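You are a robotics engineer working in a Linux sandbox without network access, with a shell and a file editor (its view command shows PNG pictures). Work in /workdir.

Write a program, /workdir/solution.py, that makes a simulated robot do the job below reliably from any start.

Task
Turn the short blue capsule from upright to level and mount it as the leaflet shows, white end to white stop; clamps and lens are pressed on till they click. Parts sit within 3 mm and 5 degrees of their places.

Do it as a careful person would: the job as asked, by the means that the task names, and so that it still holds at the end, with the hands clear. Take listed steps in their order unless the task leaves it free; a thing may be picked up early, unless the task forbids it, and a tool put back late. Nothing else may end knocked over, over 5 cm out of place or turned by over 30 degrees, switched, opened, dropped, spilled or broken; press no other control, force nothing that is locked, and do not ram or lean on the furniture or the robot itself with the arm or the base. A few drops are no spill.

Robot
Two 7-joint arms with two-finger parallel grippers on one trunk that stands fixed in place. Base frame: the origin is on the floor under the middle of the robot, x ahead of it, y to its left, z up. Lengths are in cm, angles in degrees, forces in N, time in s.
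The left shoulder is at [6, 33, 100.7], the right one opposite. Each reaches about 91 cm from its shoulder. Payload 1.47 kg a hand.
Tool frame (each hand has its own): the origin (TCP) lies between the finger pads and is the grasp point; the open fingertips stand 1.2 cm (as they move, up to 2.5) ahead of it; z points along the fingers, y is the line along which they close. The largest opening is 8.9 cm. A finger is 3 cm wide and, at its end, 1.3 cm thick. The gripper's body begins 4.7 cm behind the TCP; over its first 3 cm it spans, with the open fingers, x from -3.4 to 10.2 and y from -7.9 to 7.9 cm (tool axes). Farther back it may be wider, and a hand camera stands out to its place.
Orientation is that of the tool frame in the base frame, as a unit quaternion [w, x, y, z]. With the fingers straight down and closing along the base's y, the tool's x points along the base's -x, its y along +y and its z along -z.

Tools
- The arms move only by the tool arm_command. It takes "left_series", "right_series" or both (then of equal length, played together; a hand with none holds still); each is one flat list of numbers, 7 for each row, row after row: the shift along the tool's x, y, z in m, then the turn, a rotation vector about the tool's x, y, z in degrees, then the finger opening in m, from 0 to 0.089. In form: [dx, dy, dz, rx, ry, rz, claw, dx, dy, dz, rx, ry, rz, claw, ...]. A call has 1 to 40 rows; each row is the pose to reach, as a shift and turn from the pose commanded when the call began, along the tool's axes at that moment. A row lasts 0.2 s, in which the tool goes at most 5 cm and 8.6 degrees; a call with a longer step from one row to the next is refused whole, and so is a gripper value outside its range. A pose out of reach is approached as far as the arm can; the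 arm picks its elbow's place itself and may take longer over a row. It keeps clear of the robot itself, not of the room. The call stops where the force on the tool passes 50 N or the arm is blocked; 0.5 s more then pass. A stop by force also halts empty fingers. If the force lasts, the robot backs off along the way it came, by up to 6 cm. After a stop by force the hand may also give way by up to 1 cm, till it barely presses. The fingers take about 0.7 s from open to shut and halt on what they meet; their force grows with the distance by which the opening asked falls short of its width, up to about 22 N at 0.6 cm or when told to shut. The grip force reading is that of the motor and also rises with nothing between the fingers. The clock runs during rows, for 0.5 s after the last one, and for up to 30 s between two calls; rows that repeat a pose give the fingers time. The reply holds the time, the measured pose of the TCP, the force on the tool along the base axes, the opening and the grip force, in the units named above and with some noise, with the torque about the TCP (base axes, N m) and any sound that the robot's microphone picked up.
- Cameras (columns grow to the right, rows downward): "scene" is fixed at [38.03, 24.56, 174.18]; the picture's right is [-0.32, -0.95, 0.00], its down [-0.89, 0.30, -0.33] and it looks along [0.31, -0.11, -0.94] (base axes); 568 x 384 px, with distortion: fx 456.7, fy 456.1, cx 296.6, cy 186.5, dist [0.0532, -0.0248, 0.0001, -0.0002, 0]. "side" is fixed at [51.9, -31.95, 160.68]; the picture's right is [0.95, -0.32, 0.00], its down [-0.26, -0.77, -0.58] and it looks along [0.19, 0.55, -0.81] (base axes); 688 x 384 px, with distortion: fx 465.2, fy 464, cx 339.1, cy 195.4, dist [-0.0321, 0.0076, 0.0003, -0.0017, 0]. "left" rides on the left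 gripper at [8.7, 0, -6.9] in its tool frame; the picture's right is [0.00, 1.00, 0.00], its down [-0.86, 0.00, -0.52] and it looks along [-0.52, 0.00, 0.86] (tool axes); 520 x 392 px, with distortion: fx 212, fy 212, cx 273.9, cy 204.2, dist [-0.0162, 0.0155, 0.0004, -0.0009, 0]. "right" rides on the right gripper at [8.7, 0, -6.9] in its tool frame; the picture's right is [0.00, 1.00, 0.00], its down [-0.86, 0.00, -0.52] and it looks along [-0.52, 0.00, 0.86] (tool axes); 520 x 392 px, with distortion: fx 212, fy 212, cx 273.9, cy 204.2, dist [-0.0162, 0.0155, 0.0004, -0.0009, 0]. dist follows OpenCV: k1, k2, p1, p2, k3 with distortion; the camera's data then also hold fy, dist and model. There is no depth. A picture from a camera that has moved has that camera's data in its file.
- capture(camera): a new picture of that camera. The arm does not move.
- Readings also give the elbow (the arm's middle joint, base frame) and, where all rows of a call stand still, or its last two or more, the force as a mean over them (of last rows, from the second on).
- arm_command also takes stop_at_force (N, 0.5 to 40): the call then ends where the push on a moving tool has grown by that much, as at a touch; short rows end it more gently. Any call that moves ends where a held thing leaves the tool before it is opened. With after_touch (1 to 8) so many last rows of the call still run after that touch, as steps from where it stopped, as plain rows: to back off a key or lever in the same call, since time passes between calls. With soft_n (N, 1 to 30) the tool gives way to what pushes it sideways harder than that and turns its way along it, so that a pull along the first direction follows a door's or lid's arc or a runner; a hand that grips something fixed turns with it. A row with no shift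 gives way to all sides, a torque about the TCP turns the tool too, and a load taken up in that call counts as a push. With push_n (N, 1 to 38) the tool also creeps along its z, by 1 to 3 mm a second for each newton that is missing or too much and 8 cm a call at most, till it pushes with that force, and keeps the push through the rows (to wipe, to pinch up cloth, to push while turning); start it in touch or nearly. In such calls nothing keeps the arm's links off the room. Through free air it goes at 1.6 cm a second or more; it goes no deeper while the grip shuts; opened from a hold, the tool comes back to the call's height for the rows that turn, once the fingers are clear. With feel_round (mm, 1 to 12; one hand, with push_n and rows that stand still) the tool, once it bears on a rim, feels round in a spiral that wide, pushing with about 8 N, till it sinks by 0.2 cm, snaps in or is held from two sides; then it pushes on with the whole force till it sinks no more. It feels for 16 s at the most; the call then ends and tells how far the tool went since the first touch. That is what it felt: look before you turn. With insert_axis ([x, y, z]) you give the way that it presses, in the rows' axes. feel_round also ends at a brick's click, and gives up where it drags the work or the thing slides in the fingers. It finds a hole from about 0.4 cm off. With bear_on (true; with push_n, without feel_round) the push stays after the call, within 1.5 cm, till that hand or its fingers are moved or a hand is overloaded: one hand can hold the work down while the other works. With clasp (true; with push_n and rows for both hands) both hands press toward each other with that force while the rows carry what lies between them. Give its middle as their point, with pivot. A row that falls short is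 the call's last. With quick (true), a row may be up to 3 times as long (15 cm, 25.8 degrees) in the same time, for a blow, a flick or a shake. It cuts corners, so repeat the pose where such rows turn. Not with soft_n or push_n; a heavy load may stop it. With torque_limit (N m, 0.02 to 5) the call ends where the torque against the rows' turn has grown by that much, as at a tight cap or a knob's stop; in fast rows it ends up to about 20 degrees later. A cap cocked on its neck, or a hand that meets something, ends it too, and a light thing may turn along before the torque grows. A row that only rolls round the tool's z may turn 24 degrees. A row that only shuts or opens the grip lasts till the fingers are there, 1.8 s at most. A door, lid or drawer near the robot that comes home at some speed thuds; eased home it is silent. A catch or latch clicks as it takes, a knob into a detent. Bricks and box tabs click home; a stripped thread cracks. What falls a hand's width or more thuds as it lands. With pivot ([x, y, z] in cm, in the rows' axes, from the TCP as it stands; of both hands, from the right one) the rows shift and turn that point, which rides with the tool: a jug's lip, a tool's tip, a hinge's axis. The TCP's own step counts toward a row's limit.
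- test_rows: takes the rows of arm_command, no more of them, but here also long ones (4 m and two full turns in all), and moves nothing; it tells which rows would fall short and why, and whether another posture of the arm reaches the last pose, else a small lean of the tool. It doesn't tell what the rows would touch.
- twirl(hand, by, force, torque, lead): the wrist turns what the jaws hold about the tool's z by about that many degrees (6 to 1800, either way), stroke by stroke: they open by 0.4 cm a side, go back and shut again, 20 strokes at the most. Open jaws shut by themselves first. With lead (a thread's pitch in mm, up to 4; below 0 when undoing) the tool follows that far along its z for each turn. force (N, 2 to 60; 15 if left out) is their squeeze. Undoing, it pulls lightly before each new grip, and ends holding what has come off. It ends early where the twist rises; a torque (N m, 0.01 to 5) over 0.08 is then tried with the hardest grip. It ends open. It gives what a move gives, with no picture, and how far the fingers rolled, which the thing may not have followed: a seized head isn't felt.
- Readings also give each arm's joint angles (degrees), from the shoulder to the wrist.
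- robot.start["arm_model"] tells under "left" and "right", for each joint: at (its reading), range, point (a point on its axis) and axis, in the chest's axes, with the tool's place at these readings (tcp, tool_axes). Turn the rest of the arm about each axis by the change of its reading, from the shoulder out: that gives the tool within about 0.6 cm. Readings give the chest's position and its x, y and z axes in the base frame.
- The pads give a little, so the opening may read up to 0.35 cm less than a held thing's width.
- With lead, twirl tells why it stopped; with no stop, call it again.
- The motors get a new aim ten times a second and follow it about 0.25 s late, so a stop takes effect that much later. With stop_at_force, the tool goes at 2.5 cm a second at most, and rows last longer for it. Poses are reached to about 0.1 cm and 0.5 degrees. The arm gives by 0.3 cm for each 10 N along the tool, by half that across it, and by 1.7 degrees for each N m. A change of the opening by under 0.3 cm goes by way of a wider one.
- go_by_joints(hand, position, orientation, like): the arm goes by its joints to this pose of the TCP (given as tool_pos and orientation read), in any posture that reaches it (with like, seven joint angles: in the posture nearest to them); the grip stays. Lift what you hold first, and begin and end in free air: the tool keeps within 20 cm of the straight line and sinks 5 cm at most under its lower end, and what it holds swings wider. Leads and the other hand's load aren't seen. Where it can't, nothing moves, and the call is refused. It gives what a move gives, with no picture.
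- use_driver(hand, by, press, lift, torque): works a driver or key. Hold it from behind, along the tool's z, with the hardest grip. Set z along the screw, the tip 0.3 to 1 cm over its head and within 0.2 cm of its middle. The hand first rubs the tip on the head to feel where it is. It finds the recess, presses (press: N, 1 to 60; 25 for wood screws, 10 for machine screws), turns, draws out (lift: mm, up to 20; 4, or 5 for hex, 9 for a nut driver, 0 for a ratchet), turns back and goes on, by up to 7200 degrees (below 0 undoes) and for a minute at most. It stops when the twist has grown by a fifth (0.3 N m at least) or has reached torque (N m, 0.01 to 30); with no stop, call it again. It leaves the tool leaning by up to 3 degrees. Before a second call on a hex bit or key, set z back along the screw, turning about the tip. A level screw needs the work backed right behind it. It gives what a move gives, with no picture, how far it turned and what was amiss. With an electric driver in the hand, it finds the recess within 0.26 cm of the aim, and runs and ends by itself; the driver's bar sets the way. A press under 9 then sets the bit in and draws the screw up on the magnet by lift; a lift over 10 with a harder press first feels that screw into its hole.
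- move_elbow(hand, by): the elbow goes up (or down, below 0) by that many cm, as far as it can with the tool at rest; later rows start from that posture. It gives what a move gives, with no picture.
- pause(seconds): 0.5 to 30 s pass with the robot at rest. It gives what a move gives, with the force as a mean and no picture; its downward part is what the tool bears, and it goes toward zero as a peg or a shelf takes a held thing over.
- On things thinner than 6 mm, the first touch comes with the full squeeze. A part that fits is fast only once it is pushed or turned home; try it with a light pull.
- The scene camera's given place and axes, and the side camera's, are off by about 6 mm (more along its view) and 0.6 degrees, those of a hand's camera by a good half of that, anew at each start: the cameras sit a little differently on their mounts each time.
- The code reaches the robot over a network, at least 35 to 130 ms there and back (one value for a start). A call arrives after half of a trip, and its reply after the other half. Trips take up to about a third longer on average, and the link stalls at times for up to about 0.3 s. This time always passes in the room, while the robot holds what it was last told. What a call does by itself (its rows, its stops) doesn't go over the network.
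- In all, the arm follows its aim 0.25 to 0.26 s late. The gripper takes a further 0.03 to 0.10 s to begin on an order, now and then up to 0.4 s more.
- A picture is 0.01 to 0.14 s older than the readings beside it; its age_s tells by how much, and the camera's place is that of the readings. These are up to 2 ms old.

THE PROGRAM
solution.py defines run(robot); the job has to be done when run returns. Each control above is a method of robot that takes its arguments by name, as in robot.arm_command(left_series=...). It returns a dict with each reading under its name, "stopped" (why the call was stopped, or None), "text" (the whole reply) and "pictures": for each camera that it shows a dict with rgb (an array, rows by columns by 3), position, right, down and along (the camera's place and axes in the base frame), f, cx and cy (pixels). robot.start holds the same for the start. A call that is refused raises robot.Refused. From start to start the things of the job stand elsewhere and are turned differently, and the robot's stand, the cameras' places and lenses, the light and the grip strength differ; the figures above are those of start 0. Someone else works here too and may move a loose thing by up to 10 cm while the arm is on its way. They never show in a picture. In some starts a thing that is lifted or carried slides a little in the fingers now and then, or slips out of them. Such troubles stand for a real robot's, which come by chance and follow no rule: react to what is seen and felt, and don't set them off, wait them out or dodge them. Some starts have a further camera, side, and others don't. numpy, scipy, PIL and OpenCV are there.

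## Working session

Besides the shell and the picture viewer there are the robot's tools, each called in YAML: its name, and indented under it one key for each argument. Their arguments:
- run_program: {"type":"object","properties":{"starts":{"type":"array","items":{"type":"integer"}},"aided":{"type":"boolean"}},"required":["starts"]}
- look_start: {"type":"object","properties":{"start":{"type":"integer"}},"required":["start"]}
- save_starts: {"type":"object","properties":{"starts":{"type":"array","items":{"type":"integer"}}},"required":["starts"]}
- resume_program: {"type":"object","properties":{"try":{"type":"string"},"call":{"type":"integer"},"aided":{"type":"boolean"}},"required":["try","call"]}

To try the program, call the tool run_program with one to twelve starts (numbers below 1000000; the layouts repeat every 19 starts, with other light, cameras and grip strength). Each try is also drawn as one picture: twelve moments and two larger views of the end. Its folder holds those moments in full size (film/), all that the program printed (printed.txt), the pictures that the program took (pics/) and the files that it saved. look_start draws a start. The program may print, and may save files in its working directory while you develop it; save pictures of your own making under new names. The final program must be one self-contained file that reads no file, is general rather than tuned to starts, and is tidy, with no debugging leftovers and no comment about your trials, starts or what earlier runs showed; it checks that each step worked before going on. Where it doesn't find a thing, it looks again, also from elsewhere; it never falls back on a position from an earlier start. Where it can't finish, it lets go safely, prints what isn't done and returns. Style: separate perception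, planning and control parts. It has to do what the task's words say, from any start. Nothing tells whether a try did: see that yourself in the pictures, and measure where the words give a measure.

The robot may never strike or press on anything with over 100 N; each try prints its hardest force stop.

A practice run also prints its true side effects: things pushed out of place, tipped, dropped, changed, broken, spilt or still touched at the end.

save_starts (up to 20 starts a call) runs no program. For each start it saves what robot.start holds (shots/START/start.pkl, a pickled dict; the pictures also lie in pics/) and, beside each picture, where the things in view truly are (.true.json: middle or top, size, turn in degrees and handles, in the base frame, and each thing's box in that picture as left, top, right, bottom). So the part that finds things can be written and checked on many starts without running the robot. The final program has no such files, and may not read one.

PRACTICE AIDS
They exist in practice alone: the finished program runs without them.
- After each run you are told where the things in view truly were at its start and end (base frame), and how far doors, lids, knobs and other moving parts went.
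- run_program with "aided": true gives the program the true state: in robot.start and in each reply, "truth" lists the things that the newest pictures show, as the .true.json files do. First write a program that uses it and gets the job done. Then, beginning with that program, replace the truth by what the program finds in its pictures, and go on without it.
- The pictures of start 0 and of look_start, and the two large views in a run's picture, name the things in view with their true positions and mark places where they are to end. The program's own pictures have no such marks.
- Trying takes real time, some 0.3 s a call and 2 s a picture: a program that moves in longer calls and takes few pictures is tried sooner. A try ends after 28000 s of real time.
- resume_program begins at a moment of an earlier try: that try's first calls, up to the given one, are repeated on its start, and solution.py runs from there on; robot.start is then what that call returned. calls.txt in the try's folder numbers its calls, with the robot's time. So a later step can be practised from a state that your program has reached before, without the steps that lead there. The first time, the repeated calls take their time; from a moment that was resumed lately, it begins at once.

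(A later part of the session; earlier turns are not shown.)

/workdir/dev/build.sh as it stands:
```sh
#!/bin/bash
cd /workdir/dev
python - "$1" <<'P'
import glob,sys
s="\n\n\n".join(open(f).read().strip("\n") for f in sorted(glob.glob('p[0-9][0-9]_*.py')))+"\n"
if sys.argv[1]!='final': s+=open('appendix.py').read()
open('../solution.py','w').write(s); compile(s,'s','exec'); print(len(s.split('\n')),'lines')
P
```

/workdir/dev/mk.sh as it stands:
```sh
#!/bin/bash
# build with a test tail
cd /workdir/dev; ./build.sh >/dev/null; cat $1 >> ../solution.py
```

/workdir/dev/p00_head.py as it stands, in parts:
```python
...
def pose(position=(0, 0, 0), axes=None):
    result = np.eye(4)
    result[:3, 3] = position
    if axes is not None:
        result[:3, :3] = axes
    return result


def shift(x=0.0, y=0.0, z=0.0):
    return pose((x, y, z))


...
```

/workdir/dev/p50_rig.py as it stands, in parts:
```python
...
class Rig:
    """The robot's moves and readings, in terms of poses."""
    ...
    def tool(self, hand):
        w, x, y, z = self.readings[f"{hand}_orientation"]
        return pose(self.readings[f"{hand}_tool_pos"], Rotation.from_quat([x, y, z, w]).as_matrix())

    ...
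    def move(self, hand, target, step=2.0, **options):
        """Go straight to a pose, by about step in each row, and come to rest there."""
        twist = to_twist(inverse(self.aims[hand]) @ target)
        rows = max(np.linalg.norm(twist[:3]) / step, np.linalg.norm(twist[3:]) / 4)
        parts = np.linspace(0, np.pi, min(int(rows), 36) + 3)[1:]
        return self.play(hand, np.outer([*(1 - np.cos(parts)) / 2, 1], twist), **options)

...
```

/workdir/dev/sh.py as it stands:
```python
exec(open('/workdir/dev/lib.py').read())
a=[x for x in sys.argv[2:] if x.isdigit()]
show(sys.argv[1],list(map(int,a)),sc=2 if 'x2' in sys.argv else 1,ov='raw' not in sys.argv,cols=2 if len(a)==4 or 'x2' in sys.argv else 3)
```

```bash
cd /workdir; sed -n '/== mount/,$p' runs/018_start0/printed.txt | cut -c1-190 | head -60; cd dev; export OMP_NUM_THREADS=1; python sh.py 18_0 9 10 11 12 13 19
```

```text
== mount
   #38 t=86.2 l goj  at [64.22  5.6  91.84] e[-0.13 -0.07  0.05] F[0.7, -0.5, -2.0] w5.61 q[ 42  31  -3  98 -69  60 141]  
   #39 t=87.7 l goj  at [64.84 10.93 90.88] e[ 0.03 -0.05 -0.04] F[0.1, -0.5, -1.1] w5.61 q[ 30  31  -1  88 -32  61 142]  
   #40 t=89.2 l goj  at [67.41 10.65 95.47] e[-0.07 -0.08  0.05] F[0.2, 0.0, -1.1] w5.61 q[ 18  31   0  79   6  62 144]  
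   #41 t=90.2 l goj  at [71.27  9.28 87.38] e[ 0.03 -0.09 -0.04] F[-0.2, -0.3, -1.4] w5.61 q[ 18  44   0  72   6  56 143]  
   #42 t=91.3 l rows3  at [71.26  9.3  87.37] e[ 0.02 -0.07 -0.05] F[0.5, -0.1, -1.5] w5.61   
   #43 t=93.1 l rows6  at [62.66  2.59 87.44] e[ 0.13 -0.06  0.06] F[0.5, -0.1, -2.2] w5.61   
  look 10 left 0.0s 
    grip capsule d [-0.02  0.    0.    0.05  0.04 -0.02] 0.72 ERR [ 0.2   0.04 -0.06 -0.05  0.02 -0.43] tilt0 0.2s
   #45 t=95.1 l rows6  at [71.27  9.4  87.35] e[ 0.03  0.03 -0.07] F[0.0, -0.5, -1.7] w5.61   
    refine bracket [71.19  9.43 74.  ] d [0.01 0.02 0.   0.15] 0.93 ERR [ 0.03 -0.01  0.    0.    0.   -0.35] tilt0
   #46 t=96.9 l rows5  at [71.19  9.34 82.81] e[-0.01 -0.05  0.03] F[0.0, -0.3, -1.8] w5.61   
  look 11 left 0.0s 
    grip capsule d [ 0.01  0.   -0.01  0.05 -0.06 -0.02] 0.71 ERR [ 0.16 -0.09 -0.09  0.    0.08 -0.43] tilt0 0.2s
   #48 t=98.4 l rows3  at [71.19  9.34 82.76] e[-0.02 -0.04 -0.02] F[-0.1, 0.3, -2.3] w5.61   
   #49 t=99.7 l rows4  at [71.19  9.34 82.76] e[-0.02 -0.04 -0.02] F[0.6, 0.0, -1.7] w5.61   
    fz -1.28
   #50 t=101.9 l rows16 {'stop_at_force': 4} at [71.27  9.44 80.92] e[0.06 0.06 2.94] F[-1.2, -0.3, -0.8] w5.61  stopped in row 8 (left hand): the force on the tool changed by as much as was
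   LOWER = 2.1425681367123275
   #51 t=103.3 l rows4  at [71.27  9.44 80.93] e[0.   0.   0.01] F[-0.7, 1.0, -1.1] w5.61   
    fz -1.04
   SEAT = False
   #52 t=105.6 l rows9  at [71.2   9.32 87.47] e[-0.07 -0.12  0.04] F[-0.4, 0.6, -1.1] w5.61   
   #53 t=106.8 l rows3  at [71.2   9.32 87.46] e[-0.01 -0.06  0.04] F[-0.6, 0.2, -1.3] w5.61   
   #54 t=108.6 l rows6  at [62.49  2.65 87.5 ] e[-0.02  0.01  0.15] F[0.4, -0.6, -2.0] w5.61   
  look 12 left 0.0s 
    grip capsule d [-0.   -0.    0.01  0.03  0.03 -0.01] 0.71 ERR [ 0.15  0.05 -0.1   0.03  0.06 -0.42] tilt0 0.2s
   #56 t=110.6 l rows6  at [71.13  9.35 87.5 ] e[-0.08 -0.03  0.08] F[-0.7, 0.4, -1.9] w5.61   
    refine bracket [71.25  9.4  74.  ] d [-0.06 -0.03  0.   -0.01] 0.93 ERR [-0.03 -0.04  0.    0.    0.   -0.37] tilt0
   #57 t=112.5 l rows5  at [71.29  9.38 82.99] e[0.02 0.02 0.21] F[1.0, 0.5, -1.7] w5.61   
  look 13 left 0.0s 
    grip capsule d [ 0.    0.   -0.    0.03 -0.06 -0.02] 0.71 ERR [ 0.12 -0.05 -0.01  0.07  0.12 -0.41] tilt0 0.2s
   #59 t=113.9 l rows3  at [71.29  9.38 82.95] e[0.02 0.03 0.17] F[0.7, -0.3, -1.8] w5.61   
   #60 t=115.2 l rows4  at [71.3   9.38 82.96] e[0.03 0.03 0.18] F[-0.3, 0.8, -1.4] w5.61   
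    fz -1.6
   #61 t=117.4 l rows16 {'stop_at_force': 4} at [71.21  9.39 80.96] e[-0.06  0.04  2.98] F[0.0, -0.4, -2.1] w5.61  stopped in row 8 (left hand): the force on the tool changed by as much as w
   LOWER = 2.1811012292062912
   #62 t=118.8 l rows4  at [71.28  9.26 81.01] e[ 0.07 -0.13  0.05] F[-1.3, 2.3, -0.9] w5.61   
    fz -0.55
   SEAT = False
   #63 t=121.1 l rows9  at [71.3   9.29 87.39] e[ 0.09 -0.1  -0.03] F[-0.1, -0.2, -2.5] w5.61   
   #64 t=122.3 l rows3  at [71.3   9.29 87.38] e[ 0.03 -0.06 -0.04] F[0.6, 0.4, -1.5] w5.61   
   #65 t=124.1 l rows6  at [62.86  2.6  87.46] e[ 0.28 -0.02  0.12] F[0.1, 0.7, -2.3] w5.61   
  look 14 left 0.0s 
    grip capsule d [ 0.   -0.    0.01  0.1  -0.22  0.01] 0.67 ERR [ 0.15 -0.04 -0.05 -0.2   0.03 -0.52] tilt0 0.2s
   #67 t=126.1 l rows6  at [71.37  9.25 87.49] e[ 0.1  -0.1   0.07] F[0.1, -0.3, -1.2] w5.61   
    refine bracket [71.3   9.43 74.  ] d [-0.01 -0.05  0.   -0.12] 0.91 ERR [-0.04 -0.09  0.    0.    0.   -0.49] tilt0
   #68 t=128.0 l rows5  at [71.38  9.37 82.82] e[ 0.06 -0.01  0.03] F[0.3, -1.1, -1.2] w5.61   
  look 15 left 0.0s 
    grip capsule d [ 0.01  0.   -0.01  0.02 -0.05 -0.01] 0.67 ERR [ 0.12 -0.04 -0.08  0.04  0.19 -0.43] tilt0 0.2s
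   #70 t=129.3 l rows3  at [71.38  9.38 82.83] e[0.06 0.01 0.05] F[0.3, -0.5, -1.6] w5.61   
   #71 t=130.7 l rows4  at [71.38  9.38 82.82] e[0.06 0.01 0.04] F[0.4, -0.6, -1.5] w5.61   
    fz -1.85
   #72 t=132.8 l rows16 {'stop_at_force': 4} at [71.32  9.31 81.1 ] e[-0.   -0.06  3.12] F[-0.6, 0.4, -0.6] w5.61  stopped in row 8 (left hand): the force on the tool changed by as much as w
   LOWER = 2.319698674126599
   #73 t=134.2 l rows4  at [71.41  9.22 81.19] e[ 0.09 -0.09  0.09] F[-0.1, 1.4, -1.4] w5.61   
    fz -1.28
   SEAT = False
   #74 t=136.6 l rows9  at [71.35  9.32 87.54] e[0.03 0.01 0.12] F[-0.1, 0.4, -1.4] w5.61   
   #75 t=137.7 l rows3  at [71.35  9.31 87.53] e[ 0.03 -0.06  0.11] F[-0.1, -0.2, -2.7] w5.61   
```

View /workdir/m1.png

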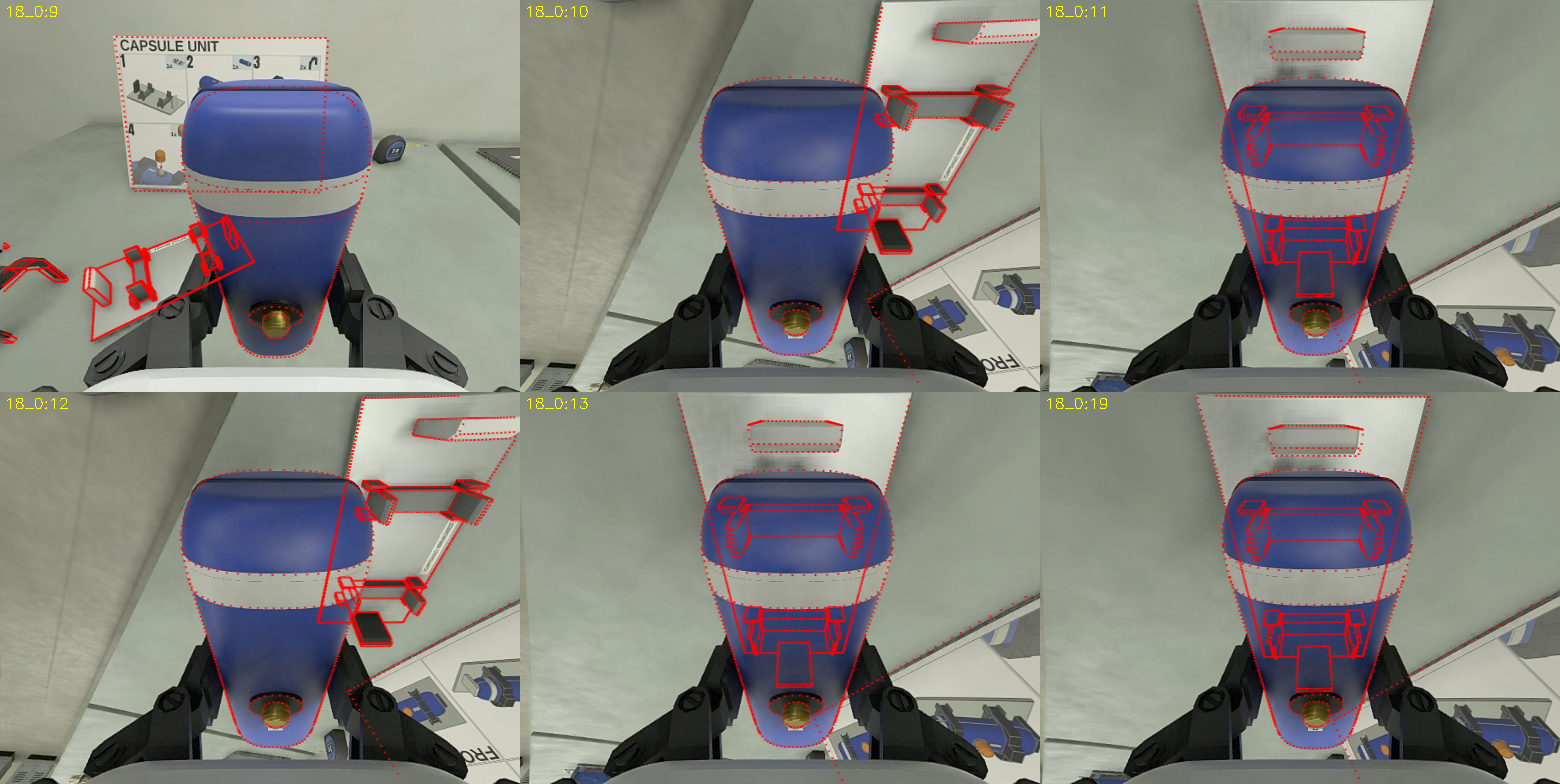

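```bash
cd /workdir; for s in 1 2 4; do echo "--- $s"; grep -E '^==|ROUTE|LOWER|HOLDS|SEAT =|Trying|heard|grip ' runs/018_start$s/printed.txt | cut -c1-150 | sed 's/stopped in row.*//' ; done
```

```text
--- 1
== overview
== sweep
== inspect
== inspect
ROUTE capsule right g34 c=0.7 q=[ -4  19   4 122  21 -12 161] at [ 72.18 -38.59  82.5 ] -> right g34 c=0.3 q=[ 27  29  -3 103 -57  34  94] at [ 69.47 
== take
    grip capsule d [-0.1  -0.01  0.31 -0.18  0.32  0.25] 0.91 ERR [  -0.12   -0.23    0.61 -123.91    0.05   -0.49] tilt90 0.1s
== mount
    grip capsule d [ 0.05 -0.02 -0.08  0.11 -0.5   0.22] 0.88 ERR [-0.07 -0.05  0.39 -0.08 -0.63  0.01] tilt0 0.1s
    grip capsule d [-0.04  0.01  0.09 -0.09  0.32 -0.09] 0.88 ERR [-0.02  0.01  0.05  0.21  0.05 -0.32] tilt0 0.1s
   LOWER = 0.24207970539033852
   SEAT = True
ROUTE clamp right g1 c=0.2 q=[ 32  46  -1  57   8  68 140] at [65.6  6.  74. ] -> right g1 c=0.0 q=[  24   28   -1   88   -8   58 -128] at [ 65.12 -10
== take
    grip clamp d [0.1  0.   0.26 0.24 0.32 0.05] 0.88 ERR [ 0.1  -0.1  -0.11 -0.07  0.39  0.41] tilt0 0.1s
== mount
    grip clamp d [ 0.11 -0.01  0.   -0.1  -0.98  0.05] 0.96 ERR [ 0.16 -0.16 -0.09  0.2  -1.19  0.32] tilt1 0.1s
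    grip clamp d [ 0.01  0.01 -0.01  0.09 -0.06  0.  ] 0.94 ERR [ 0.08 -0.   -0.24 -0.01 -0.21  0.32] tilt0 0.1s
    grip clamp d [ 0.    0.   -0.    0.01 -0.01 -0.05] 0.91 ERR [ 0.14 -0.08 -0.16 -0.02 -0.21  0.36] tilt0 0.1s
    grip clamp d [ 0.    0.    0.    0.04 -0.   -0.02] 0.91 ERR [ 0.07  0.13 -0.1  -0.07 -0.22  0.37] tilt0 0.1s
   LOWER = 1.0741369283485227
   SEAT = False
    grip clamp d [-0.   -0.01 -0.   -0.09  0.02  0.03] 0.96 ERR [ 0.15  0.02 -0.23  0.19  0.07 -0.51] tilt1 0.2s
    grip clamp d [-0.01  0.01  0.01  0.17  0.09 -0.08] 0.93 ERR [ 0.04 -0.1  -0.11  0.01  0.16 -0.46] tilt1 0.1s
    grip clamp d [ 0.01  0.   -0.    0.03 -0.05 -0.02] 0.92 ERR [ 0.05 -0.07 -0.13 -0.02  0.11 -0.44] tilt1 0.1s
    grip clamp d [-0.   -0.   -0.   -0.01  0.    0.  ] 0.91 ERR [ 0.05 -0.06 -0.1  -0.01  0.11 -0.44] tilt1 0.1s
   #96 t=167.0 r rows17 {'stop_at_force': 4} at [ 64.81 -10.26  83.61] e[-0.04  0.1   0.7 ] F[0.6, -0.4, 0.3] w2.81  
   LOWER = -0.09568885529373006
   HOLDS = True
   SEAT = True
ROUTE clamp left g0 c=0.0 q=[11 27  1 87 -1 66 64] at [64.7  20.52 74.  ] -> left g0 c=0.0 q=[23 19  2 98 -1 63 26] at [56.96  9.   74.  ] DOWN 1.5s
== take
    grip clamp d [ 0.01  0.    0.13  0.08 -0.06  0.03] 0.92 ERR [ 0.01 -0.15 -0.1  -0.13 -0.06 -0.03] tilt0 0.1s
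== set_down
    grip clamp d [-0.03  0.    0.    0.04  0.21 -0.08] 0.88 ERR [ 0.04  0.05 -0.11 -0.12  0.25  0.28] tilt0 0.1s
   LOWER = -0.2245497837897119
ROUTE clamp right g1 c=0.0 q=[  44   33   -2   79   -6   60 -136] at [56.96  9.   74.  ] -> right g1 c=0.0 q=[  19   43   -1   63   -6   67 -135] at [
== take
    grip clamp d [ 0.17 -0.    0.12  0.02 -0.56 -0.17] 0.90 ERR [ 0.08  0.01 -0.18 -0.19 -0.55 -0.62] tilt0 0.1s
== mount
    grip clamp d [-0.   -0.    0.   -0.    0.01 -0.04] 0.91 ERR [ 0.06 -0.08 -0.14  0.04  0.05  0.41] tilt1 0.1s
    grip clamp d [-0.02  0.01  0.01  0.06  0.17 -0.08] 0.89 ERR [ 0.05 -0.04 -0.11 -0.04  0.22  0.47] tilt1 0.1s
    grip clamp d [ 0.   -0.   -0.01 -0.06 -0.03  0.05] 0.86 ERR [ 0.09  0.05 -0.14  0.03  0.2   0.43] tilt1 0.1s
    grip clamp d [-0.   -0.    0.   -0.02  0.01  0.02] 0.87 ERR [ 0.1   0.05 -0.12  0.05  0.21  0.41] tilt1 0.1s
   #150 t=251.7 r rows17 {'stop_at_force': 4} at [ 73.21 -14.16  83.53] e[ 0.03 -0.1   0.71] F[-3.6, 0.0, 0.4] w2.8  
   LOWER = -0.08642903989819217
   HOLDS = True
   SEAT = True
ROUTE lens left g3 c=0.9 q=[  14   38    0   84  -16   42 -138] at [75.29 18.33 74.  ] -> left g3 c=1.0 q=[  27   54   18   59  -24   50 -157] at [ 69
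== take
    grip lens d [-0.02 -0.    0.15  0.01  0.88  0.01] 1.00 ERR [-0.02  0.02 -0.11 -0.17  0.88  0.  ] tilt0 0.1s
== mount
    grip lens d [-0.06 -0.    0.04  0.02  0.77  0.01] 0.94 ERR [ 0.11 -0.07 -0.07  0.03  0.8  -0.  ] tilt1 0.1s
    grip lens d [-0.13 -0.    0.05  0.02  1.02  0.01] 0.97 ERR [ 0.16 -0.07 -0.16 -0.05  0.98  0.  ] tilt2 0.0s
    grip lens d [ 0.02  0.01 -0.01 -0.01 -0.12 -0.02] 0.94 ERR [ 0.23 -0.04 -0.12 -0.07 -0.11 -0.  ] tilt3 0.1s
    grip lens d [ 0.01  0.   -0.01  0.    0.03 -0.  ] 0.94 ERR [ 0.17 -0.1  -0.23 -0.07 -0.08 -0.  ] tilt3 0.1s
   #185 t=308.4 l rows9 {'stop_at_force': 4} at [ 67.92 -11.83  83.37] e[ 0.03 -0.01  0.66] F[-0.3, -0.1, 0.0] w2.13  
   LOWER = -0.14039275980535137
   HOLDS = True
   SEAT = True
--- 2
== overview
== sweep
== inspect
== inspect
ROUTE capsule left g30 c=0.4 q=[ 56  41  -4  81 -71  54 -70] at [ 62.07 -14.12  82.5 ] -> left g30 c=0.1 q=[ 17  36   4  86  33  57 -98] at [63.11  2.
== take
    grip capsule d [0.09 0.01 0.27 0.01 0.47 0.09] 0.81 ERR [ -0.     0.16   0.8  145.78   0.06   0.64] tilt90 0.1s
== mount
    grip capsule d [ 0.01 -0.    0.02  0.03 -0.04  0.08] 0.89 ERR [-0.14 -0.01  0.01 -0.17  0.21 -0.52] tilt0 0.1s
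    grip capsule d [ 0.01  0.01 -0.01  0.01 -0.11  0.01] 0.91 ERR [-0.03 -0.02  0.01 -0.19  0.1  -0.52] tilt0 0.2s
   LOWER = 0.11763659693946238
   SEAT = True
ROUTE clamp left g0 c=0.0 q=[  5  10  -1 110   0  59 -88] at [57.4 29.6 74. ] -> left g0 c=0.0 q=[ 23  35   2  74  -1  71 106] at [63.97  6.55 74.85] 
== take
    grip clamp d [-0.21  0.01  0.15  0.31  0.14  0.09] 0.88 ERR [ 0.08  0.01 -0.03 -0.14  0.22 -0.44] tilt0 0.1s
== mount
    grip clamp d [-0.03 -0.01  0.02 -0.07  0.33  0.02] 0.89 ERR [ 0.06 -0.01 -0.24 -0.02  0.07  0.32] tilt0 0.1s
    grip clamp d [ 0.    0.   -0.01  0.02 -0.01 -0.01] 0.87 ERR [-0.02 -0.14 -0.17 -0.04  0.06  0.33] tilt0 0.2s
    grip clamp d [ 0.01  0.01 -0.    0.08  0.03 -0.02] 0.91 ERR [ 0.07  0.1  -0.05 -0.12  0.08  0.35] tilt0 0.1s
    grip clamp d [-0.    0.01  0.    0.06 -0.02  0.03] 0.89 ERR [ 0.01  0.   -0.14 -0.18  0.07  0.32] tilt0 0.1s
   #83 t=150.6 l rows17 {'stop_at_force': 4} at [63.81  6.76 83.57] e[-0.08 -0.1   0.74] F[0.1, 1.2, 1.7] w2.8  
   LOWER = -0.06143130460591806
   HOLDS = True
   SEAT = True
ROUTE clamp left g0 c=0.0 q=[ -2  23  -2  93   1  64 -88] at [64.  36.4 74. ] -> left g0 c=0.0 q=[ 33  43  -2  62   1  76 -68] at [62.37 -2.33 74.85] 
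== take
    grip clamp d [-0.06 -0.    0.11  0.18  0.26  0.25] 0.89 ERR [ 0.02 -0.1  -0.15 -0.08  0.26 -0.63] tilt0 0.1s
== mount
    grip clamp d [ 0.01 -0.    0.01 -0.05  0.06  0.18] 0.87 ERR [ 0.03 -0.03 -0.12  0.13 -0.14 -0.52] tilt0 0.1s
    grip clamp d [ 0.01  0.   -0.02  0.06 -0.12  0.02] 0.88 ERR [ 0.03 -0.1  -0.01  0.07 -0.26 -0.54] tilt0 0.1s
    grip clamp d [-0.01  0.    0.01 -0.01  0.18 -0.06] 0.89 ERR [ 0.03  0.1  -0.14  0.08 -0.08 -0.48] tilt0 0.1s
    grip clamp d [-0.   -0.    0.   -0.02 -0.03 -0.  ] 0.88 ERR [-0.03  0.05 -0.14  0.09 -0.12 -0.48] tilt0 0.1s
   #117 t=200.2 l rows17 {'stop_at_force': 4} at [62.46 -2.14 83.6 ] e[0.1  0.03 0.82] F[1.3, -0.1, 0.5] w2.79  
   LOWER = 0.02036345406772
   HOLDS = True
   SEAT = True
ROUTE lens left g0 c=0.2 q=[  13   22   -2  104    1   54 -112] at [60.66 21.62 74.  ] -> left g0 c=0.1 q=[ 30  40  -2  75   1  65 -72] at [63.1   2.2
== take
    grip lens d [ 0.05  0.    0.09 -0.   -0.4  -0.  ] 0.93 ERR [-0.12  0.11  0.07 -0.1  -0.4  -0.  ] tilt0 0.1s
== mount
    grip lens d [-0.   -0.    0.02  0.   -0.33 -0.  ] 0.97 ERR [-0.01 -0.07 -0.09 -0.21 -0.32 -0.  ] tilt0 0.1s
    grip lens d [ 0.03 -0.   -0.01  0.   -0.45  0.  ] 0.90 ERR [-0.07 -0.08  0.04 -0.06 -0.59 -0.  ] tilt1 0.0s
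    grip lens d [-0.09  0.01  0.18  0.   -1.13  0.  ] 0.93 ERR [ 0.06 -0.04 -0.2  -0.19 -1.16 -0.  ] tilt1 0.1s
    grip lens d [-0.06  0.    0.07  0.01 -0.42 -0.  ] 0.96 ERR [ 0.13  0.   -0.21 -0.19 -0.69 -0.  ] tilt2 0.0s
   LOWER = 0.49750784427358496
   HOLDS = False
   SEAT = False
    grip lens d [-0.06 -0.   -0.11  0.   -0.08  0.  ] 1.00 ERR [ 0.21  0.03 -0.36  0.08 -0.1   0.  ] tilt9 0.1s
    grip lens d [ 0.01 -0.    0.01 -0.   -0.21  0.  ] 0.81 ERR [ 0.31  0.04 -0.36 -0.05  0.24  0.  ] tilt8 0.1s
    grip lens d [-0.02  0.    0.09 -0.01 -0.53 -0.  ] 0.73 ERR [ 0.3  -0.05 -0.39 -0.03 -0.29 -0.  ] tilt8 0.1s
    grip lens d [-0.09  0.01  0.1  -0.01 -0.8  -0.  ] 0.81 ERR [ 0.34 -0.04 -0.54  0.01 -0.52  0.  ] tilt8 0.1s
   LOWER = 0.09733896445196422
   HOLDS = False
   SEAT = False
    grip lens d [-0.18  0.    0.09 -0.01 -1.17 -0.  ] 0.89 ERR [ 0.49  0.   -0.6  -0.1  -1.13 -0.  ] tilt20 0.1s
    grip lens d [ 0.   -0.   -0.03  0.01 -0.49  0.01] 0.78 ERR [ 0.59 -0.11 -0.75  0.1  -0.3   0.  ] tilt18 0.1s
    grip lens d [-0.09 -0.    0.19 -0.   -0.36 -0.  ] 0.75 ERR [ 0.62  0.03 -0.81  0.15 -0.25  0.  ] tilt18 0.0s
    grip lens d [ 0.01  0.01  0.01 -0.04  0.17 -0.02] 0.76 ERR [ 0.6  -0.05 -0.85 -0.01  0.4   0.  ] tilt17 0.1s
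   LOWER = -0.3152951338201433
   HOLDS = False
   SEAT = False
    grip lens d [-0.08 -0.01  0.01  0.02 -0.34  0.01] 0.89 ERR [ 0.85  0.05 -0.87 -0.02 -0.11 -0.  ] tilt20 0.1s
    grip lens d [-0.01 -0.   -0.01  0.03 -0.31  0.01] 0.68 ERR [ 0.74  0.1  -0.9  -0.05 -0.41 -0.  ] tilt20 0.0s
    grip lens d [-0.09  0.01  0.17 -0.03 -0.41 -0.02] 0.66 ERR [ 0.8   0.05 -1.09  0.19 -0.4   0.  ] tilt19 0.0s
    grip lens d [0.51 0.   0.62 0.01 0.3  0.  ] 0.69 ERR [ 0.13  0.02 -1.67  0.14  0.39 -0.  ] tilt19 0.8s
   LOWER = -0.5525175389326336
   HOLDS = False
   SEAT = False
    grip lens d [  0.09   0.     0.09   0.02 -14.59   0.  ] 0.53 ERR [  1.24   0.03  -1.56   0.25 -14.77   0.03] tilt19 0.8s
    grip lens d [  0.57  -0.     0.63   0.03 -12.1    0.03] 0.68 ERR [  0.54   0.13  -2.04  -0.13 -12.22  -0.01] tilt5 0.9s
    grip lens d [  0.26   0.    -0.07  -0.01 -12.71  -0.01] 0.71 ERR [  0.67   0.06  -2.1   -0.1  -12.68  -0.01] tilt8 0.8s
    grip lens d [ 0.04 -0.   -0.05  0.   -0.2   0.  ] 0.71 ERR [ 0.09  0.07 -2.14 -0.04 -0.34 -0.  ] tilt20 0.0s
   LOWER = -0.9047271747396906
   SEAT = False
Trying again: the lens does not go into its seat.
--- 4
== overview
== sweep
== inspect
== inspect
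ROUTE capsule right g31 c=1.9 q=[ -9   3   1 130 127  20  41] at [ 62.79 -39.11  82.5 ] -> right g31 c=0.1 q=[ 11  33   4  92  35  47 -88] at [67.45 -
== take
    grip capsule d [ 0.21 -0.    0.09 -0.13  0.45 -0.1 ] 0.90 ERR [ -0.05   0.18   0.7  144.55   0.32   0.31] tilt90 0.2s
== mount
   #36 t=75.9 r goj  at [ 68.34 -27.77  95.45] e[-0.05  0.05 -0.06] F[0.2, -0.4, 0.5] w0.0 q[ -5  13   5 117  96  28  -1] stopped (right hand): the he
Trying again: the capsule slipped out of the fingers.
== overview
== sweep
== inspect
ROUTE capsule right g9 c=2.8 q=[ -1  62   5  39   5  74 -62] at [ 79.07 -28.06  76.22] -> right g9 c=0.8 q=[ 27  52  -4  55  -5  79 127] at [67.45 -7.
== take
    grip capsule d [ 0.06  0.01 -0.01 -0.04  0.39  0.09] 0.66 ERR [ 0.08  0.01  0.03 -0.14 -0.39 -0.29] tilt1 0.1s
== mount
    grip capsule d [ 0.    0.    0.02 -0.11  0.19 -0.05] 0.67 ERR [ 0.08  0.05 -0.09 -0.15 -0.4  -0.56] tilt0 0.2s
    grip capsule d [-0.   -0.    0.01 -0.09 -0.01  0.02] 0.70 ERR [ 0.15 -0.11  0.02  0.08  0.13 -0.06] tilt1 0.2s
   LOWER = 1.9977103757552328
   SEAT = False
    grip capsule d [-0.01  0.    0.2   0.06 -0.27  0.04] 0.72 ERR [ 0.17 -0.04 -0.02 -0.17 -0.28 -0.47] tilt0 2.6s
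    grip capsule d [-0.03 -0.    0.04 -0.02  0.62  0.05] 0.70 ERR [ 0.12 -0.14 -0.   -0.17 -0.9  -0.69] tilt0 0.2s
   LOWER = -0.004360679605596829
   SEAT = True
ROUTE clamp right g3 c=0.1 q=[ 27  45   0  61  18  63 118] at [67.2  6.2 74. ] -> right g3 c=0.0 q=[ 19  37   2  75  19  59 112] at [68.45 -3.54 74.85
== take
    grip clamp d [ 0.17  0.    0.14  0.38  0.46 -0.04] 0.83 ERR [ 0.09 -0.22 -0.11 -0.28  0.37 -0.07] tilt0 0.1s
== mount
    grip clamp d [ 0.18  0.01  0.24 -0.04 -0.49  0.16] 0.92 ERR [ 0.08 -0.14 -0.15  0.07 -0.37  0.11] tilt0 0.2s
    grip clamp d [-0.01 -0.    0.02 -0.    0.11  0.15] 0.97 ERR [ 0.02  0.02 -0.09  0.26  0.09 -0.08] tilt1 0.1s
    grip clamp d [ 0.    0.   -0.01  0.03  0.    0.01] 0.97 ERR [ 0.07 -0.06 -0.07  0.06  0.24 -0.13] tilt1 0.1s
    grip clamp d [ 0.    0.   -0.    0.02 -0.04  0.01] 0.97 ERR [ 0.01  0.03 -0.22  0.04  0.03  0.01] tilt1 0.2s
   #113 t=199.0 r rows17 {'stop_at_force': 4} at [68.28 -4.22 83.82] e[0.02 0.04 0.65] F[-2.1, -2.5, 0.6] w2.8  
   LOWER = -0.14950641508039553
   HOLDS = True
   SEAT = True
ROUTE clamp right g3 c=1.2 q=[ 39  54   0  48   9  60 154] at [64.6 18.2 74. ] -> right g3 c=0.0 q=[ 12  28   1  89  21  57 103] at [ 66.66 -12.43  74
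== take
    grip clamp d [0.15 0.   0.69 0.26 2.8  0.11] 0.93 ERR [-0.05  0.1  -0.18 -0.47  2.8  -0.16] tilt3 1.9s
== mount
    grip clamp d [ 0.04  0.   -0.02  0.03 -0.39  0.02] 0.90 ERR [ 0.14  0.07 -0.11  0.1  -0.29  0.  ] tilt0 0.1s
    grip clamp d [ 0.06  0.01 -0.01  0.06 -0.45 -0.06] 0.81 ERR [ 0.15 -0.04 -0.12  0.02 -0.75  0.03] tilt0 0.1s
    grip clamp d [-0.03 -0.   -0.   -0.02  0.18  0.04] 0.87 ERR [ 0.1  -0.03 -0.11  0.06  0.    0.1 ] tilt1 0.1s
    grip clamp d [-0.01 -0.    0.   -0.01  0.07  0.02] 0.88 ERR [ 0.02 -0.   -0.19  0.08  0.08  0.08] tilt1 0.1s
   #146 t=246.5 r rows17 {'stop_at_force': 4} at [ 66.52 -13.33  84.35] e[0.04 0.04 0.78] F[0.8, 1.8, 0.4] w2.78  
   LOWER = -0.019399956371287885
   HOLDS = True
   SEAT = True
ROUTE lens left g2 c=0.2 q=[  7  26   1 100  -1  44   4] at [67.8 25.2 74. ] -> left g2 c=0.8 q=[35 53 -2 55 -1 62 14] at [67.52 -7.97 80.42] SEAT 5.0
== take
    grip lens d [-0.05 -0.   -0.05 -0.01 -0.08 -0.  ] 0.96 ERR [-0.01  0.09 -0.18  0.18 -0.08  0.  ] tilt0 0.1s
== mount
    grip lens d [ 0.01  0.01  0.25 -0.04 -2.15 -0.  ] 1.00 ERR [-0.   -0.03 -0.01  0.08 -2.19  0.  ] tilt1 0.1s
    grip lens d [-0.03  0.    0.06 -0.04 -0.56 -0.01] 1.00 ERR [-0.04 -0.06  0.07  0.04 -0.42  0.  ] tilt2 0.1s
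    grip lens d [-0.03  0.    0.04 -0.04 -0.41 -0.01] 0.93 ERR [ 0.01  0.01 -0.27 -0.23 -0.53 -0.  ] tilt2 0.1s
    grip lens d [-0.01 -0.    0.01 -0.02  0.04 -0.01] 0.93 ERR [ 0.04  0.07 -0.07 -0.18 -0.02 -0.  ] tilt3 0.1s
   LOWER = 0.4900269466387073
   HOLDS = False
   SEAT = False
    grip lens d [  0.04  -0.02   0.44   0.13 -14.24   0.01] 0.83 ERR [  0.74  -0.1   -0.68  -0.19 -14.24  -0.02] tilt24 0.8s
    grip lens d [ 0.07 -0.   -0.02  0.02 -0.92  0.01] 0.75 ERR [ 0.36 -0.1  -0.9   0.16 -0.78  0.  ] tilt10 0.1s
    grip lens d [ 0.1  -0.   -0.1   0.04  1.82  0.02] 0.74 ERR [ 0.01  0.03 -0.71 -0.17  1.84  0.  ] tilt9 0.1s
    grip lens d [ 0.63  0.01 -0.08 -0.05 -9.92 -0.  ] 0.97 ERR [  0.36   0.05  -0.39  -0.12 -10.    -0.01] tilt11 0.7s
   #219 t=353.9 l rows9 {'stop_at_force': 4} at [65.87 -7.46 83.22] e[-0.15  0.06  0.3 ] F[0.0, 0.1, 0.7] w2.19  
   LOWER = -0.500289600898526
   HOLDS = True
   SEAT = True
```

```bash
cd /workdir; awk '/ROUTE lens/{f=1} f' runs/018_start2/printed.txt | cut -c1-170 | head -75; sed -n '165,172p' runs/018_start2/calls.txt | cut -c1-150; cat dev/e9.py | head -40
```

```text
ROUTE lens left g0 c=0.2 q=[  13   22   -2  104    1   54 -112] at [60.66 21.62 74.  ] -> left g0 c=0.1 q=[ 30  40  -2  75   1  65 -72] at [63.1   2.2  80.42] SEAT 6.8s
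== take
   #126 t=221.5 l goj  at [60.6  21.59 86.92] e[-0.06 -0.03 -0.07] F[0.1, 0.1, -0.3] w5.21 q[  11   23    0  104    0   54 -111]  
   #127 t=223.1 l rows1  at [60.79 21.71 86.88] e[ 0.13  0.09 -0.11] F[-0.5, 0.3, 0.2] w4.58   
   #128 t=224.3 l rows3  at [60.79 21.7  86.89] e[ 0.13  0.08 -0.1 ] F[-1.2, -0.3, 0.4] w4.58   
  look 26 left 0.0s 
    refine lens [60.61 21.65 74.  ] d [-0.05  0.02  0.    0.  ] 1.00 ERR [ 0.01 -0.05  0.    0.    0.    0.  ] tilt0
   #130 t=226.1 l rows5  at [60.56 21.68 82.98] e[-0.05  0.03  0.03] F[0.2, 0.2, -0.2] w4.58   
  look 27 left 0.0s 
    refine lens [60.52 21.65 74.  ] d [-0.09  0.    0.    0.  ] 1.00 ERR [-0.08 -0.05  0.    0.    0.   -0.  ] tilt0
   #132 t=227.7 l rows4  at [60.54 21.67 79.79] e[ 0.02  0.02 -0.16] F[-0.6, -0.1, 0.5] w4.58   
  look 28 left 0.0s 
    refine lens [60.53 21.71 74.  ] d [0.   0.06 0.   0.  ] 1.00 ERR [-0.07  0.01  0.    0.    0.    0.  ] tilt0
   #134 t=229.9 l rows4 {'stop_at_force': 6} at [60.5  21.73 76.78] e[-0.03  0.02 -0.17] F[-0.4, -0.3, -0.7] w4.58   
   #135 t=231.1 l rows1  at [60.5  21.74 76.79] e[-0.03  0.03 -0.16] F[-0.1, -0.5, -0.2] w2.18   
   #136 t=234.4 l rows13  at [60.45 21.78 87.34] e[-0.08  0.07  0.06] F[0.1, 0.3, 0.0] w2.18   
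  look 29 left 0.0s 
    grip lens d [ 0.05  0.    0.09 -0.   -0.4  -0.  ] 0.93 ERR [-0.12  0.11  0.07 -0.1  -0.4  -0.  ] tilt0 0.1s
== mount
   #138 t=236.4 l goj  at [59.59  4.19 95.65] e[ 0.    0.05 -0.04] F[-0.2, 0.2, -0.8] w2.18 q[ 27  28   2  81  -1  71 -71]  
   #139 t=237.4 l goj  at [63.19  2.2  87.69] e[ 0.08 -0.04 -0.  ] F[0.1, 0.2, -0.5] w2.18 q[ 28  40   0  75   0  65 -72]  
   #140 t=238.6 l rows3  at [63.16  2.2  87.7 ] e[ 0.05 -0.04  0.01] F[0.4, 0.2, -1.0] w2.18   
  look 30 left 0.0s 
    grip lens d [-0.   -0.    0.02  0.   -0.33 -0.  ] 0.97 ERR [-0.01 -0.07 -0.09 -0.21 -0.32 -0.  ] tilt0 0.1s
    refine bracket [63.14  2.07 74.  ] d [-0.12 -0.06  0.    0.05] 0.81 ERR [-0.12 -0.06  0.    0.    0.   -0.47] tilt0
   #142 t=240.7 l rows3  at [63.17  2.05 87.32] e[ 0.02 -0.06  0.11] F[-0.2, 0.9, 0.4] w2.18   
  look 31 left 0.0s 
    grip lens d [ 0.03 -0.   -0.01  0.   -0.45  0.  ] 0.90 ERR [-0.07 -0.08  0.04 -0.06 -0.59 -0.  ] tilt1 0.0s
    refine bracket [63.15  2.07 74.  ] d [-0.   -0.01  0.    0.01] 0.79 ERR [-0.12 -0.07  0.    0.    0.   -0.46] tilt0
   #144 t=242.8 l rows4  at [63.23  2.17 84.76] e[0.07 0.03 0.06] F[0.0, -0.1, -0.2] w2.18   
  look 32 left 0.0s 
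    grip lens d [-0.09  0.01  0.18  0.   -1.13  0.  ] 0.93 ERR [ 0.06 -0.04 -0.2  -0.19 -1.16 -0.  ] tilt1 0.1s
    refine bracket [63.17  2.11 74.  ] d [ 0.04 -0.02  0.   -0.  ] 0.74 ERR [-0.08 -0.09  0.    0.    0.   -0.47] tilt0
   #146 t=244.8 l rows3  at [63.1   2.02 84.92] e[-0.08 -0.07  0.04] F[0.0, 0.4, -0.4] w2.18   
  look 33 left 0.0s 
    grip lens d [-0.06  0.    0.07  0.01 -0.42 -0.  ] 0.96 ERR [ 0.13  0.   -0.21 -0.19 -0.69 -0.  ] tilt2 0.0s
    refine bracket [63.06  2.14 74.  ] d [ 0.01  0.11  0.   -0.12] 0.77 ERR [-0.07  0.03  0.    0.    0.   -0.59] tilt0
   #148 t=246.7 l rows3  at [63.06  2.01 84.86] e[ 0.   -0.05 -0.09] F[0.1, 0.2, 0.5] w2.18   
   #149 t=248.1 l rows4  at [63.06  2.01 84.86] e[ 0.   -0.05 -0.09] F[0.4, 0.5, -0.5] w2.18   
    fz 0.06
   #150 t=249.8 l rows9 {'stop_at_force': 4} at [63.09  2.03 84.05] e[ 0.03 -0.03  1.3 ] F[0.4, -0.1, -0.2] w2.18  stopped in row 6 (left hand): the force on the tool cha
   LOWER = 0.49750784427358496
   #151 t=252.4 l rows10 {'push_n': 7} at [63.25  2.   84.  ] e[ 0.16 -0.03 -0.05] F[-0.5, 1.0, 5.6] w2.18   
   #152 t=255.1 l rows10 {'push_n': 12} at [63.22  1.79 84.  ] e[-0.03 -0.21  0.  ] F[-1.1, 0.2, 11.3] w2.18   
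   #153 t=257.7 l rows10 {'push_n': 18} at [63.25  1.69 83.75] e[ 0.03 -0.1  -0.25] F[-4.3, 0.4, 18.7] w2.18   
   #154 t=259.1 l rows4  at [63.25  1.67 83.75] e[ 0.   -0.02  0.  ] F[-5.1, 0.2, 17.8] w2.18   
    fz 17.64
   #155 t=260.7 l rows5  at [63.18  1.74 83.76] e[-0.07  0.05 -0.79] F[-0.4, -1.0, 8.2] w2.18   
   #156 t=262.1 l rows4  at [63.07  1.76 83.75] e[-0.11  0.02 -0.01] F[-2.1, 0.6, 7.5] w2.18   
    fz 8.02
   #157 t=263.5 l rows4  at [63.04  2.   83.35] e[-0.14  0.26 -0.77] F[1.1, 1.9, 0.4] w2.18   
   #158 t=264.9 l rows4  at [63.04  1.99 83.36] e[ 0.   -0.01  0.01] F[0.8, 1.2, -0.1] w2.18   
    fz 0.45
   #159 t=266.3 l rows4  at [63.04  1.98 83.36] e[ 0.   -0.02  0.01] F[0.4, 2.0, 0.2] w2.18   
    fz 0.17
   #160 t=267.6 l rows3  at [63.01  2.05 83.51] e[-0.03  0.05  0.01] F[-0.1, -0.1, 0.1] w2.18   
   #161 t=269.0 l rows4  at [63.02  2.07 83.49] e[-0.02  0.07 -0.01] F[1.1, -0.4, 0.1] w2.18   
    fz -0.11
   #162 t=270.2 l rows3  at [62.95  2.03 83.76] e[-0.09  0.03  0.11] F[0.6, -0.7, 0.4] w2.18   
   #163 t=271.6 l rows4  at [62.95  2.04 83.76] e[-0.09  0.04  0.11] F[1.0, 0.7, 0.1] w2.18   
    fz 0.24
   #164 t=272.8 l rows3  at [63.12  1.97 83.86] e[ 0.08 -0.03  0.06] F[-0.2, -0.3, -0.1] w2.18   
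   #165 t=274.2 l rows4  at [63.11  1.97 83.86] e[ 0.07 -0.03  0.06] F[1.0, -0.5, 0.2] w2.18   
    fz 0.18
   #166 t=275.4 l rows3  at [62.99  1.97 84.05] e[-0.05 -0.03  0.1 ] F[-0.1, -0.6, 0.7] w2.18   
   #167 t=276.9 l rows4  at [62.99  1.97 84.05] e[-0.05 -0.03  0.1 ] F[0.5, 0.9, 0.7] w2.18   
    fz -0.17
   HOLDS = False
   PRESS = False
   #168 t=278.3 l rows4  at [62.99  1.97 84.05] e[-0.05 -0.03  0.1 ] F[0.2, -1.0, -0.2] w2.18   
    fz -0.04
   SEAT = False
   #169 t=280.1 l rows6  at [62.98  2.02 87.72] e[-0.06  0.02  0.08] F[0.1, -0.1, -0.7] w2.18   
   #170 t=281.4 l rows3  at [62.99  1.97 87.97] e[-0.07 -0.09  0.02] F[0.1, -0.8, -0.1] w2.18   
  look 34 left 0.0s 
165 274.2 s arm_command
166 275.4 s arm_command
167 276.9 s arm_command
168 278.3 s arm_command
169 280.1 s arm_command
170 281.4 s arm_command
171 281.4 s capture
172 283.2 s arm_command
def run(robot):
    d=Dev(robot); h='left'; d.claw[h]=0.0; print(robot.start.get('heard'),robot.start[h+'_tool_pos'])
    def rep(tag,r):
        d.last=r
        print(tag,r['clock'],r[h+'_tool_pos'],r[h+'_wrist_force'],r.get(h+'_mean force'),r.get('heard'),'clamp',tr(d,'clamp',[63,-9,77])['centre'],'br',tr(d,'bracket')['centre'],r['stopped'] and r['stopped'][:90],[l for l in r['text'].split('\n') if not l.startswith(('left_','right_','chest','clock','right joints','left joints','stopped'))])
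    for F in(2,3,4,5,6,7,8,10,12,16,20,25,30):
        rep('push %d'%F,robot.arm_command(left_series=[0,0,0,0,0,0,0]*12,push_n=F,insert_axis=[0,0,1]))
        if d.last.get('heard'): break
    for i in range(6):
        rep('  pull',robot.arm_command(left_series=d.rows(h,sh(0,0,0.2)@d.pose(h),v=0.15,hold=3)))
    rep('  down',robot.arm_command(left_series=d.rows(h,sh(0,0,-2)@d.pose(h),v=0.2),stop_at_force=8))
    rep('push',robot.arm_command(left_series=[0,0,0,0,0,0,0]*12,push_n=20,insert_axis=[0,0,1],soft_n=3))
    rep('  pull',robot.arm_command(left_series=d.rows(h,sh(0,0,3)@d.pose(h),v=0.1),stop_at_force=23))
```

```bash
cd /workdir/dev; cat > x2.py <<'E'

def run(robot):
    rig=Rig(robot); h='left'; rig.claws[h]=0
    T0=rig.tool(h); print(T0[:3,:3])
    def tr(n): 
        t=[t for t in rig.readings.get('truth',[]) if n in t['name']]
        return t and (t[0]['centre'],t[0]['tilt'])
    for dx,dy in [(0,d) for d in np.arange(-.5,.51,.1)]+[(d,0) for d in np.arange(-.5,.51,.1)]+[(.1,.1),(-.1,.1),(.1,-.1),(-.1,-.1),(.2,.2),(-.2,.2),(.2,-.2),(-.2,-.2)]:
        P=pose((63.1+dx,2.2+dy,84.5),T0[:3,:3]); rig.move(h,P)
        st=rig.move(h,shift(z=-0.7)@P,0.1,stop_at_force=2)
        p=rig.tool(h)[:3,3]; F=rig.readings[h+'_wrist_force']
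        print('RES %.1f %.1f'%(dx,dy),p-(63.1,2.2,84),bool(st),F,rig.readings.get('heard'),tr('lens'),tr('bracket'))
        rig.move(h,shift(z=84.5-p[2])@rig.aims[h])
        if rig.clicked: break
E
./mk.sh x2.py
```

```text
(no output)
```

resume_program:
  try: "018_start2"
  call: 148
  aided: true

```text
start 2: the program ran to its end; ended at 390 s after 90 calls; force stops 0; side effects: cm lens is still touched; picture: runs/019_start2/film.png
truly, at the start (base frame, cm): capsule bracket middle [63.2, 2.2, 76.6], turned 81.0 degrees; short blue capsule middle [61.8, -14.0, 82.5], turned -166.0 degrees; black strap clamp middle [62.7, 36.5, 77.5], turned -85.0 degrees; black strap clamp middle [56.4, 29.6, 77.5], turned -95.0 degrees; orange lens middle [60.6, 21.7, 75.1], turned -4.0 degrees
truly, at the end (base frame, cm): capsule bracket middle [63.1, 2.1, 76.6], turned 81.0 degrees; short blue capsule middle [63.1, 2.1, 78.5], turned 81.0 degrees; black strap clamp middle [62.4, -2.4, 78.4], turned -99.0 degrees; black strap clamp middle [63.9, 6.7, 78.4], turned 80.0 degrees; orange lens middle [62.8, 1.8, 82.8], turned 19.0 degrees; leaflet middle [84.9, 14.2, 87.3], turned -91.0 degrees
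2, 0.1] w2.17   
RES 0.1 -0.1 [ 0.1  -0.24 -0.23] False [-0.2, 0.2, 0.1] None ([63.2, 2.0, 82.1], 3) ([63.1, 2.1, 76.6], 0)
   #75 t=366.1 l rows3  at [63.26  2.01 84.51] e[ 0.06 -0.09 -0.02] F[-1.0, -0.5, 1.3] w2.17   
   #76 t=367.3 l rows3  at [63.12  2.03 84.45] e[ 0.12 -0.07 -0.05] F[0.2, 1.3, 0.2] w2.17   
   #77 t=369.7 l rows9 {'stop_at_force': 2} at [63.01  1.99 83.99] e[ 0.01 -0.11  0.19] F[-0.2, 0.4, -0.4] w2.17   
RES -0.1 -0.1 [-0.09 -0.21 -0.01] False [-0.2, 0.4, -0.4] None ([63.0, 2.0, 82.2], 3) ([63.1, 2.1, 76.6], 0)
   #78 t=370.9 l rows3  at [62.98  1.95 84.32] e[-0.02 -0.15  0.01] F[0.3, 0.0, -0.1] w2.17   
   #79 t=372.2 l rows3  at [63.32  2.27 84.55] e[ 0.02 -0.13  0.05] F[-0.4, -0.4, -0.1] w2.17   
   #80 t=374.8 l rows10 {'stop_at_force': 2} at [63.38  2.33 83.9 ] e[ 0.08 -0.07  0.1 ] F[-0.6, -0.2, 0.5] w2.17   
RES 0.2 0.2 [ 0.28  0.13 -0.1 ] False [-0.6, -0.2, 0.5] None ([63.4, 2.3, 82.2], 3) ([63.1, 2.1, 76.6], 0)
   #81 t=376.0 l rows3  at [63.45  2.22 84.39] e[ 0.15 -0.18 -0.01] F[0.6, 0.0, -0.1] w2.17   
   #82 t=377.2 l rows3  at [62.88  2.29 84.38] e[-0.02 -0.11 -0.12] F[-0.7, -0.4, 0.7] w2.17   
   #83 t=379.6 l rows9 {'stop_at_force': 2} at [62.93  2.24 83.86] e[ 0.03 -0.16  0.06] F[0.0, 0.0, 1.9] w2.17   
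RES -0.2 0.2 [-0.17  0.04 -0.14] False [0.0, 0.0, 1.9] None ([63.0, 2.3, 82.2], 3) ([63.1, 2.1, 76.6], 0)
   #84 t=380.8 l rows3  at [62.97  2.48 84.59] e[0.07 0.08 0.15] F[-0.1, 0.0, -0.1] w2.17   
   #85 t=382.0 l rows3  at [63.27  1.88 84.49] e[-0.03 -0.12 -0.01] F[0.4, 0.5, 0.4] w2.17   
   #86 t=384.2 l rows9 {'stop_at_force': 2} at [63.39  1.91 84.  ] e[ 0.09 -0.09  0.2 ] F[-0.2, 0.1, 0.1] w2.17  stopped in row 8 (left hand): the force on the tool changed by as much as was asked; the commanded pose now li 
RES 0.2 -0.2 [ 0.29 -0.29  0.  ] True [-0.2, 0.1, 0.1] None ([63.3, 1.9, 82.3], 3) ([63.1, 2.1, 76.6], 0)
   #87 t=385.4 l rows3  at [63.23  1.88 84.43] e[-0.16 -0.03 -0.07] F[0.2, 0.5, 0.4] w2.17   
   #88 t=386.6 l rows3  at [62.67  1.99 84.37] e[-0.23 -0.01 -0.13] F[-0.3, -0.3, -0.3] w2.17   
   #89 t=388.7 l rows10 {'stop_at_force': 2} at [62.91  2.01 83.91] e[0.01 0.01 0.11] F[0.6, 0.1, -0.2] w2.17  stopped in row 7 (left hand): the force on the tool changed by as much as was asked; the commanded pose now li 
RES -0.2 -0.2 [-0.19 -0.19 -0.09] True [0.6, 0.1, -0.2] None ([62.8, 1.9, 82.3], 3) ([63.1, 2.1, 76.6], 0)
   #90 t=389.9 l rows3  at [62.7   1.92 84.45] e[-0.21 -0.09 -0.05] F[0.2, -0.1, 0.8] w2.17
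```

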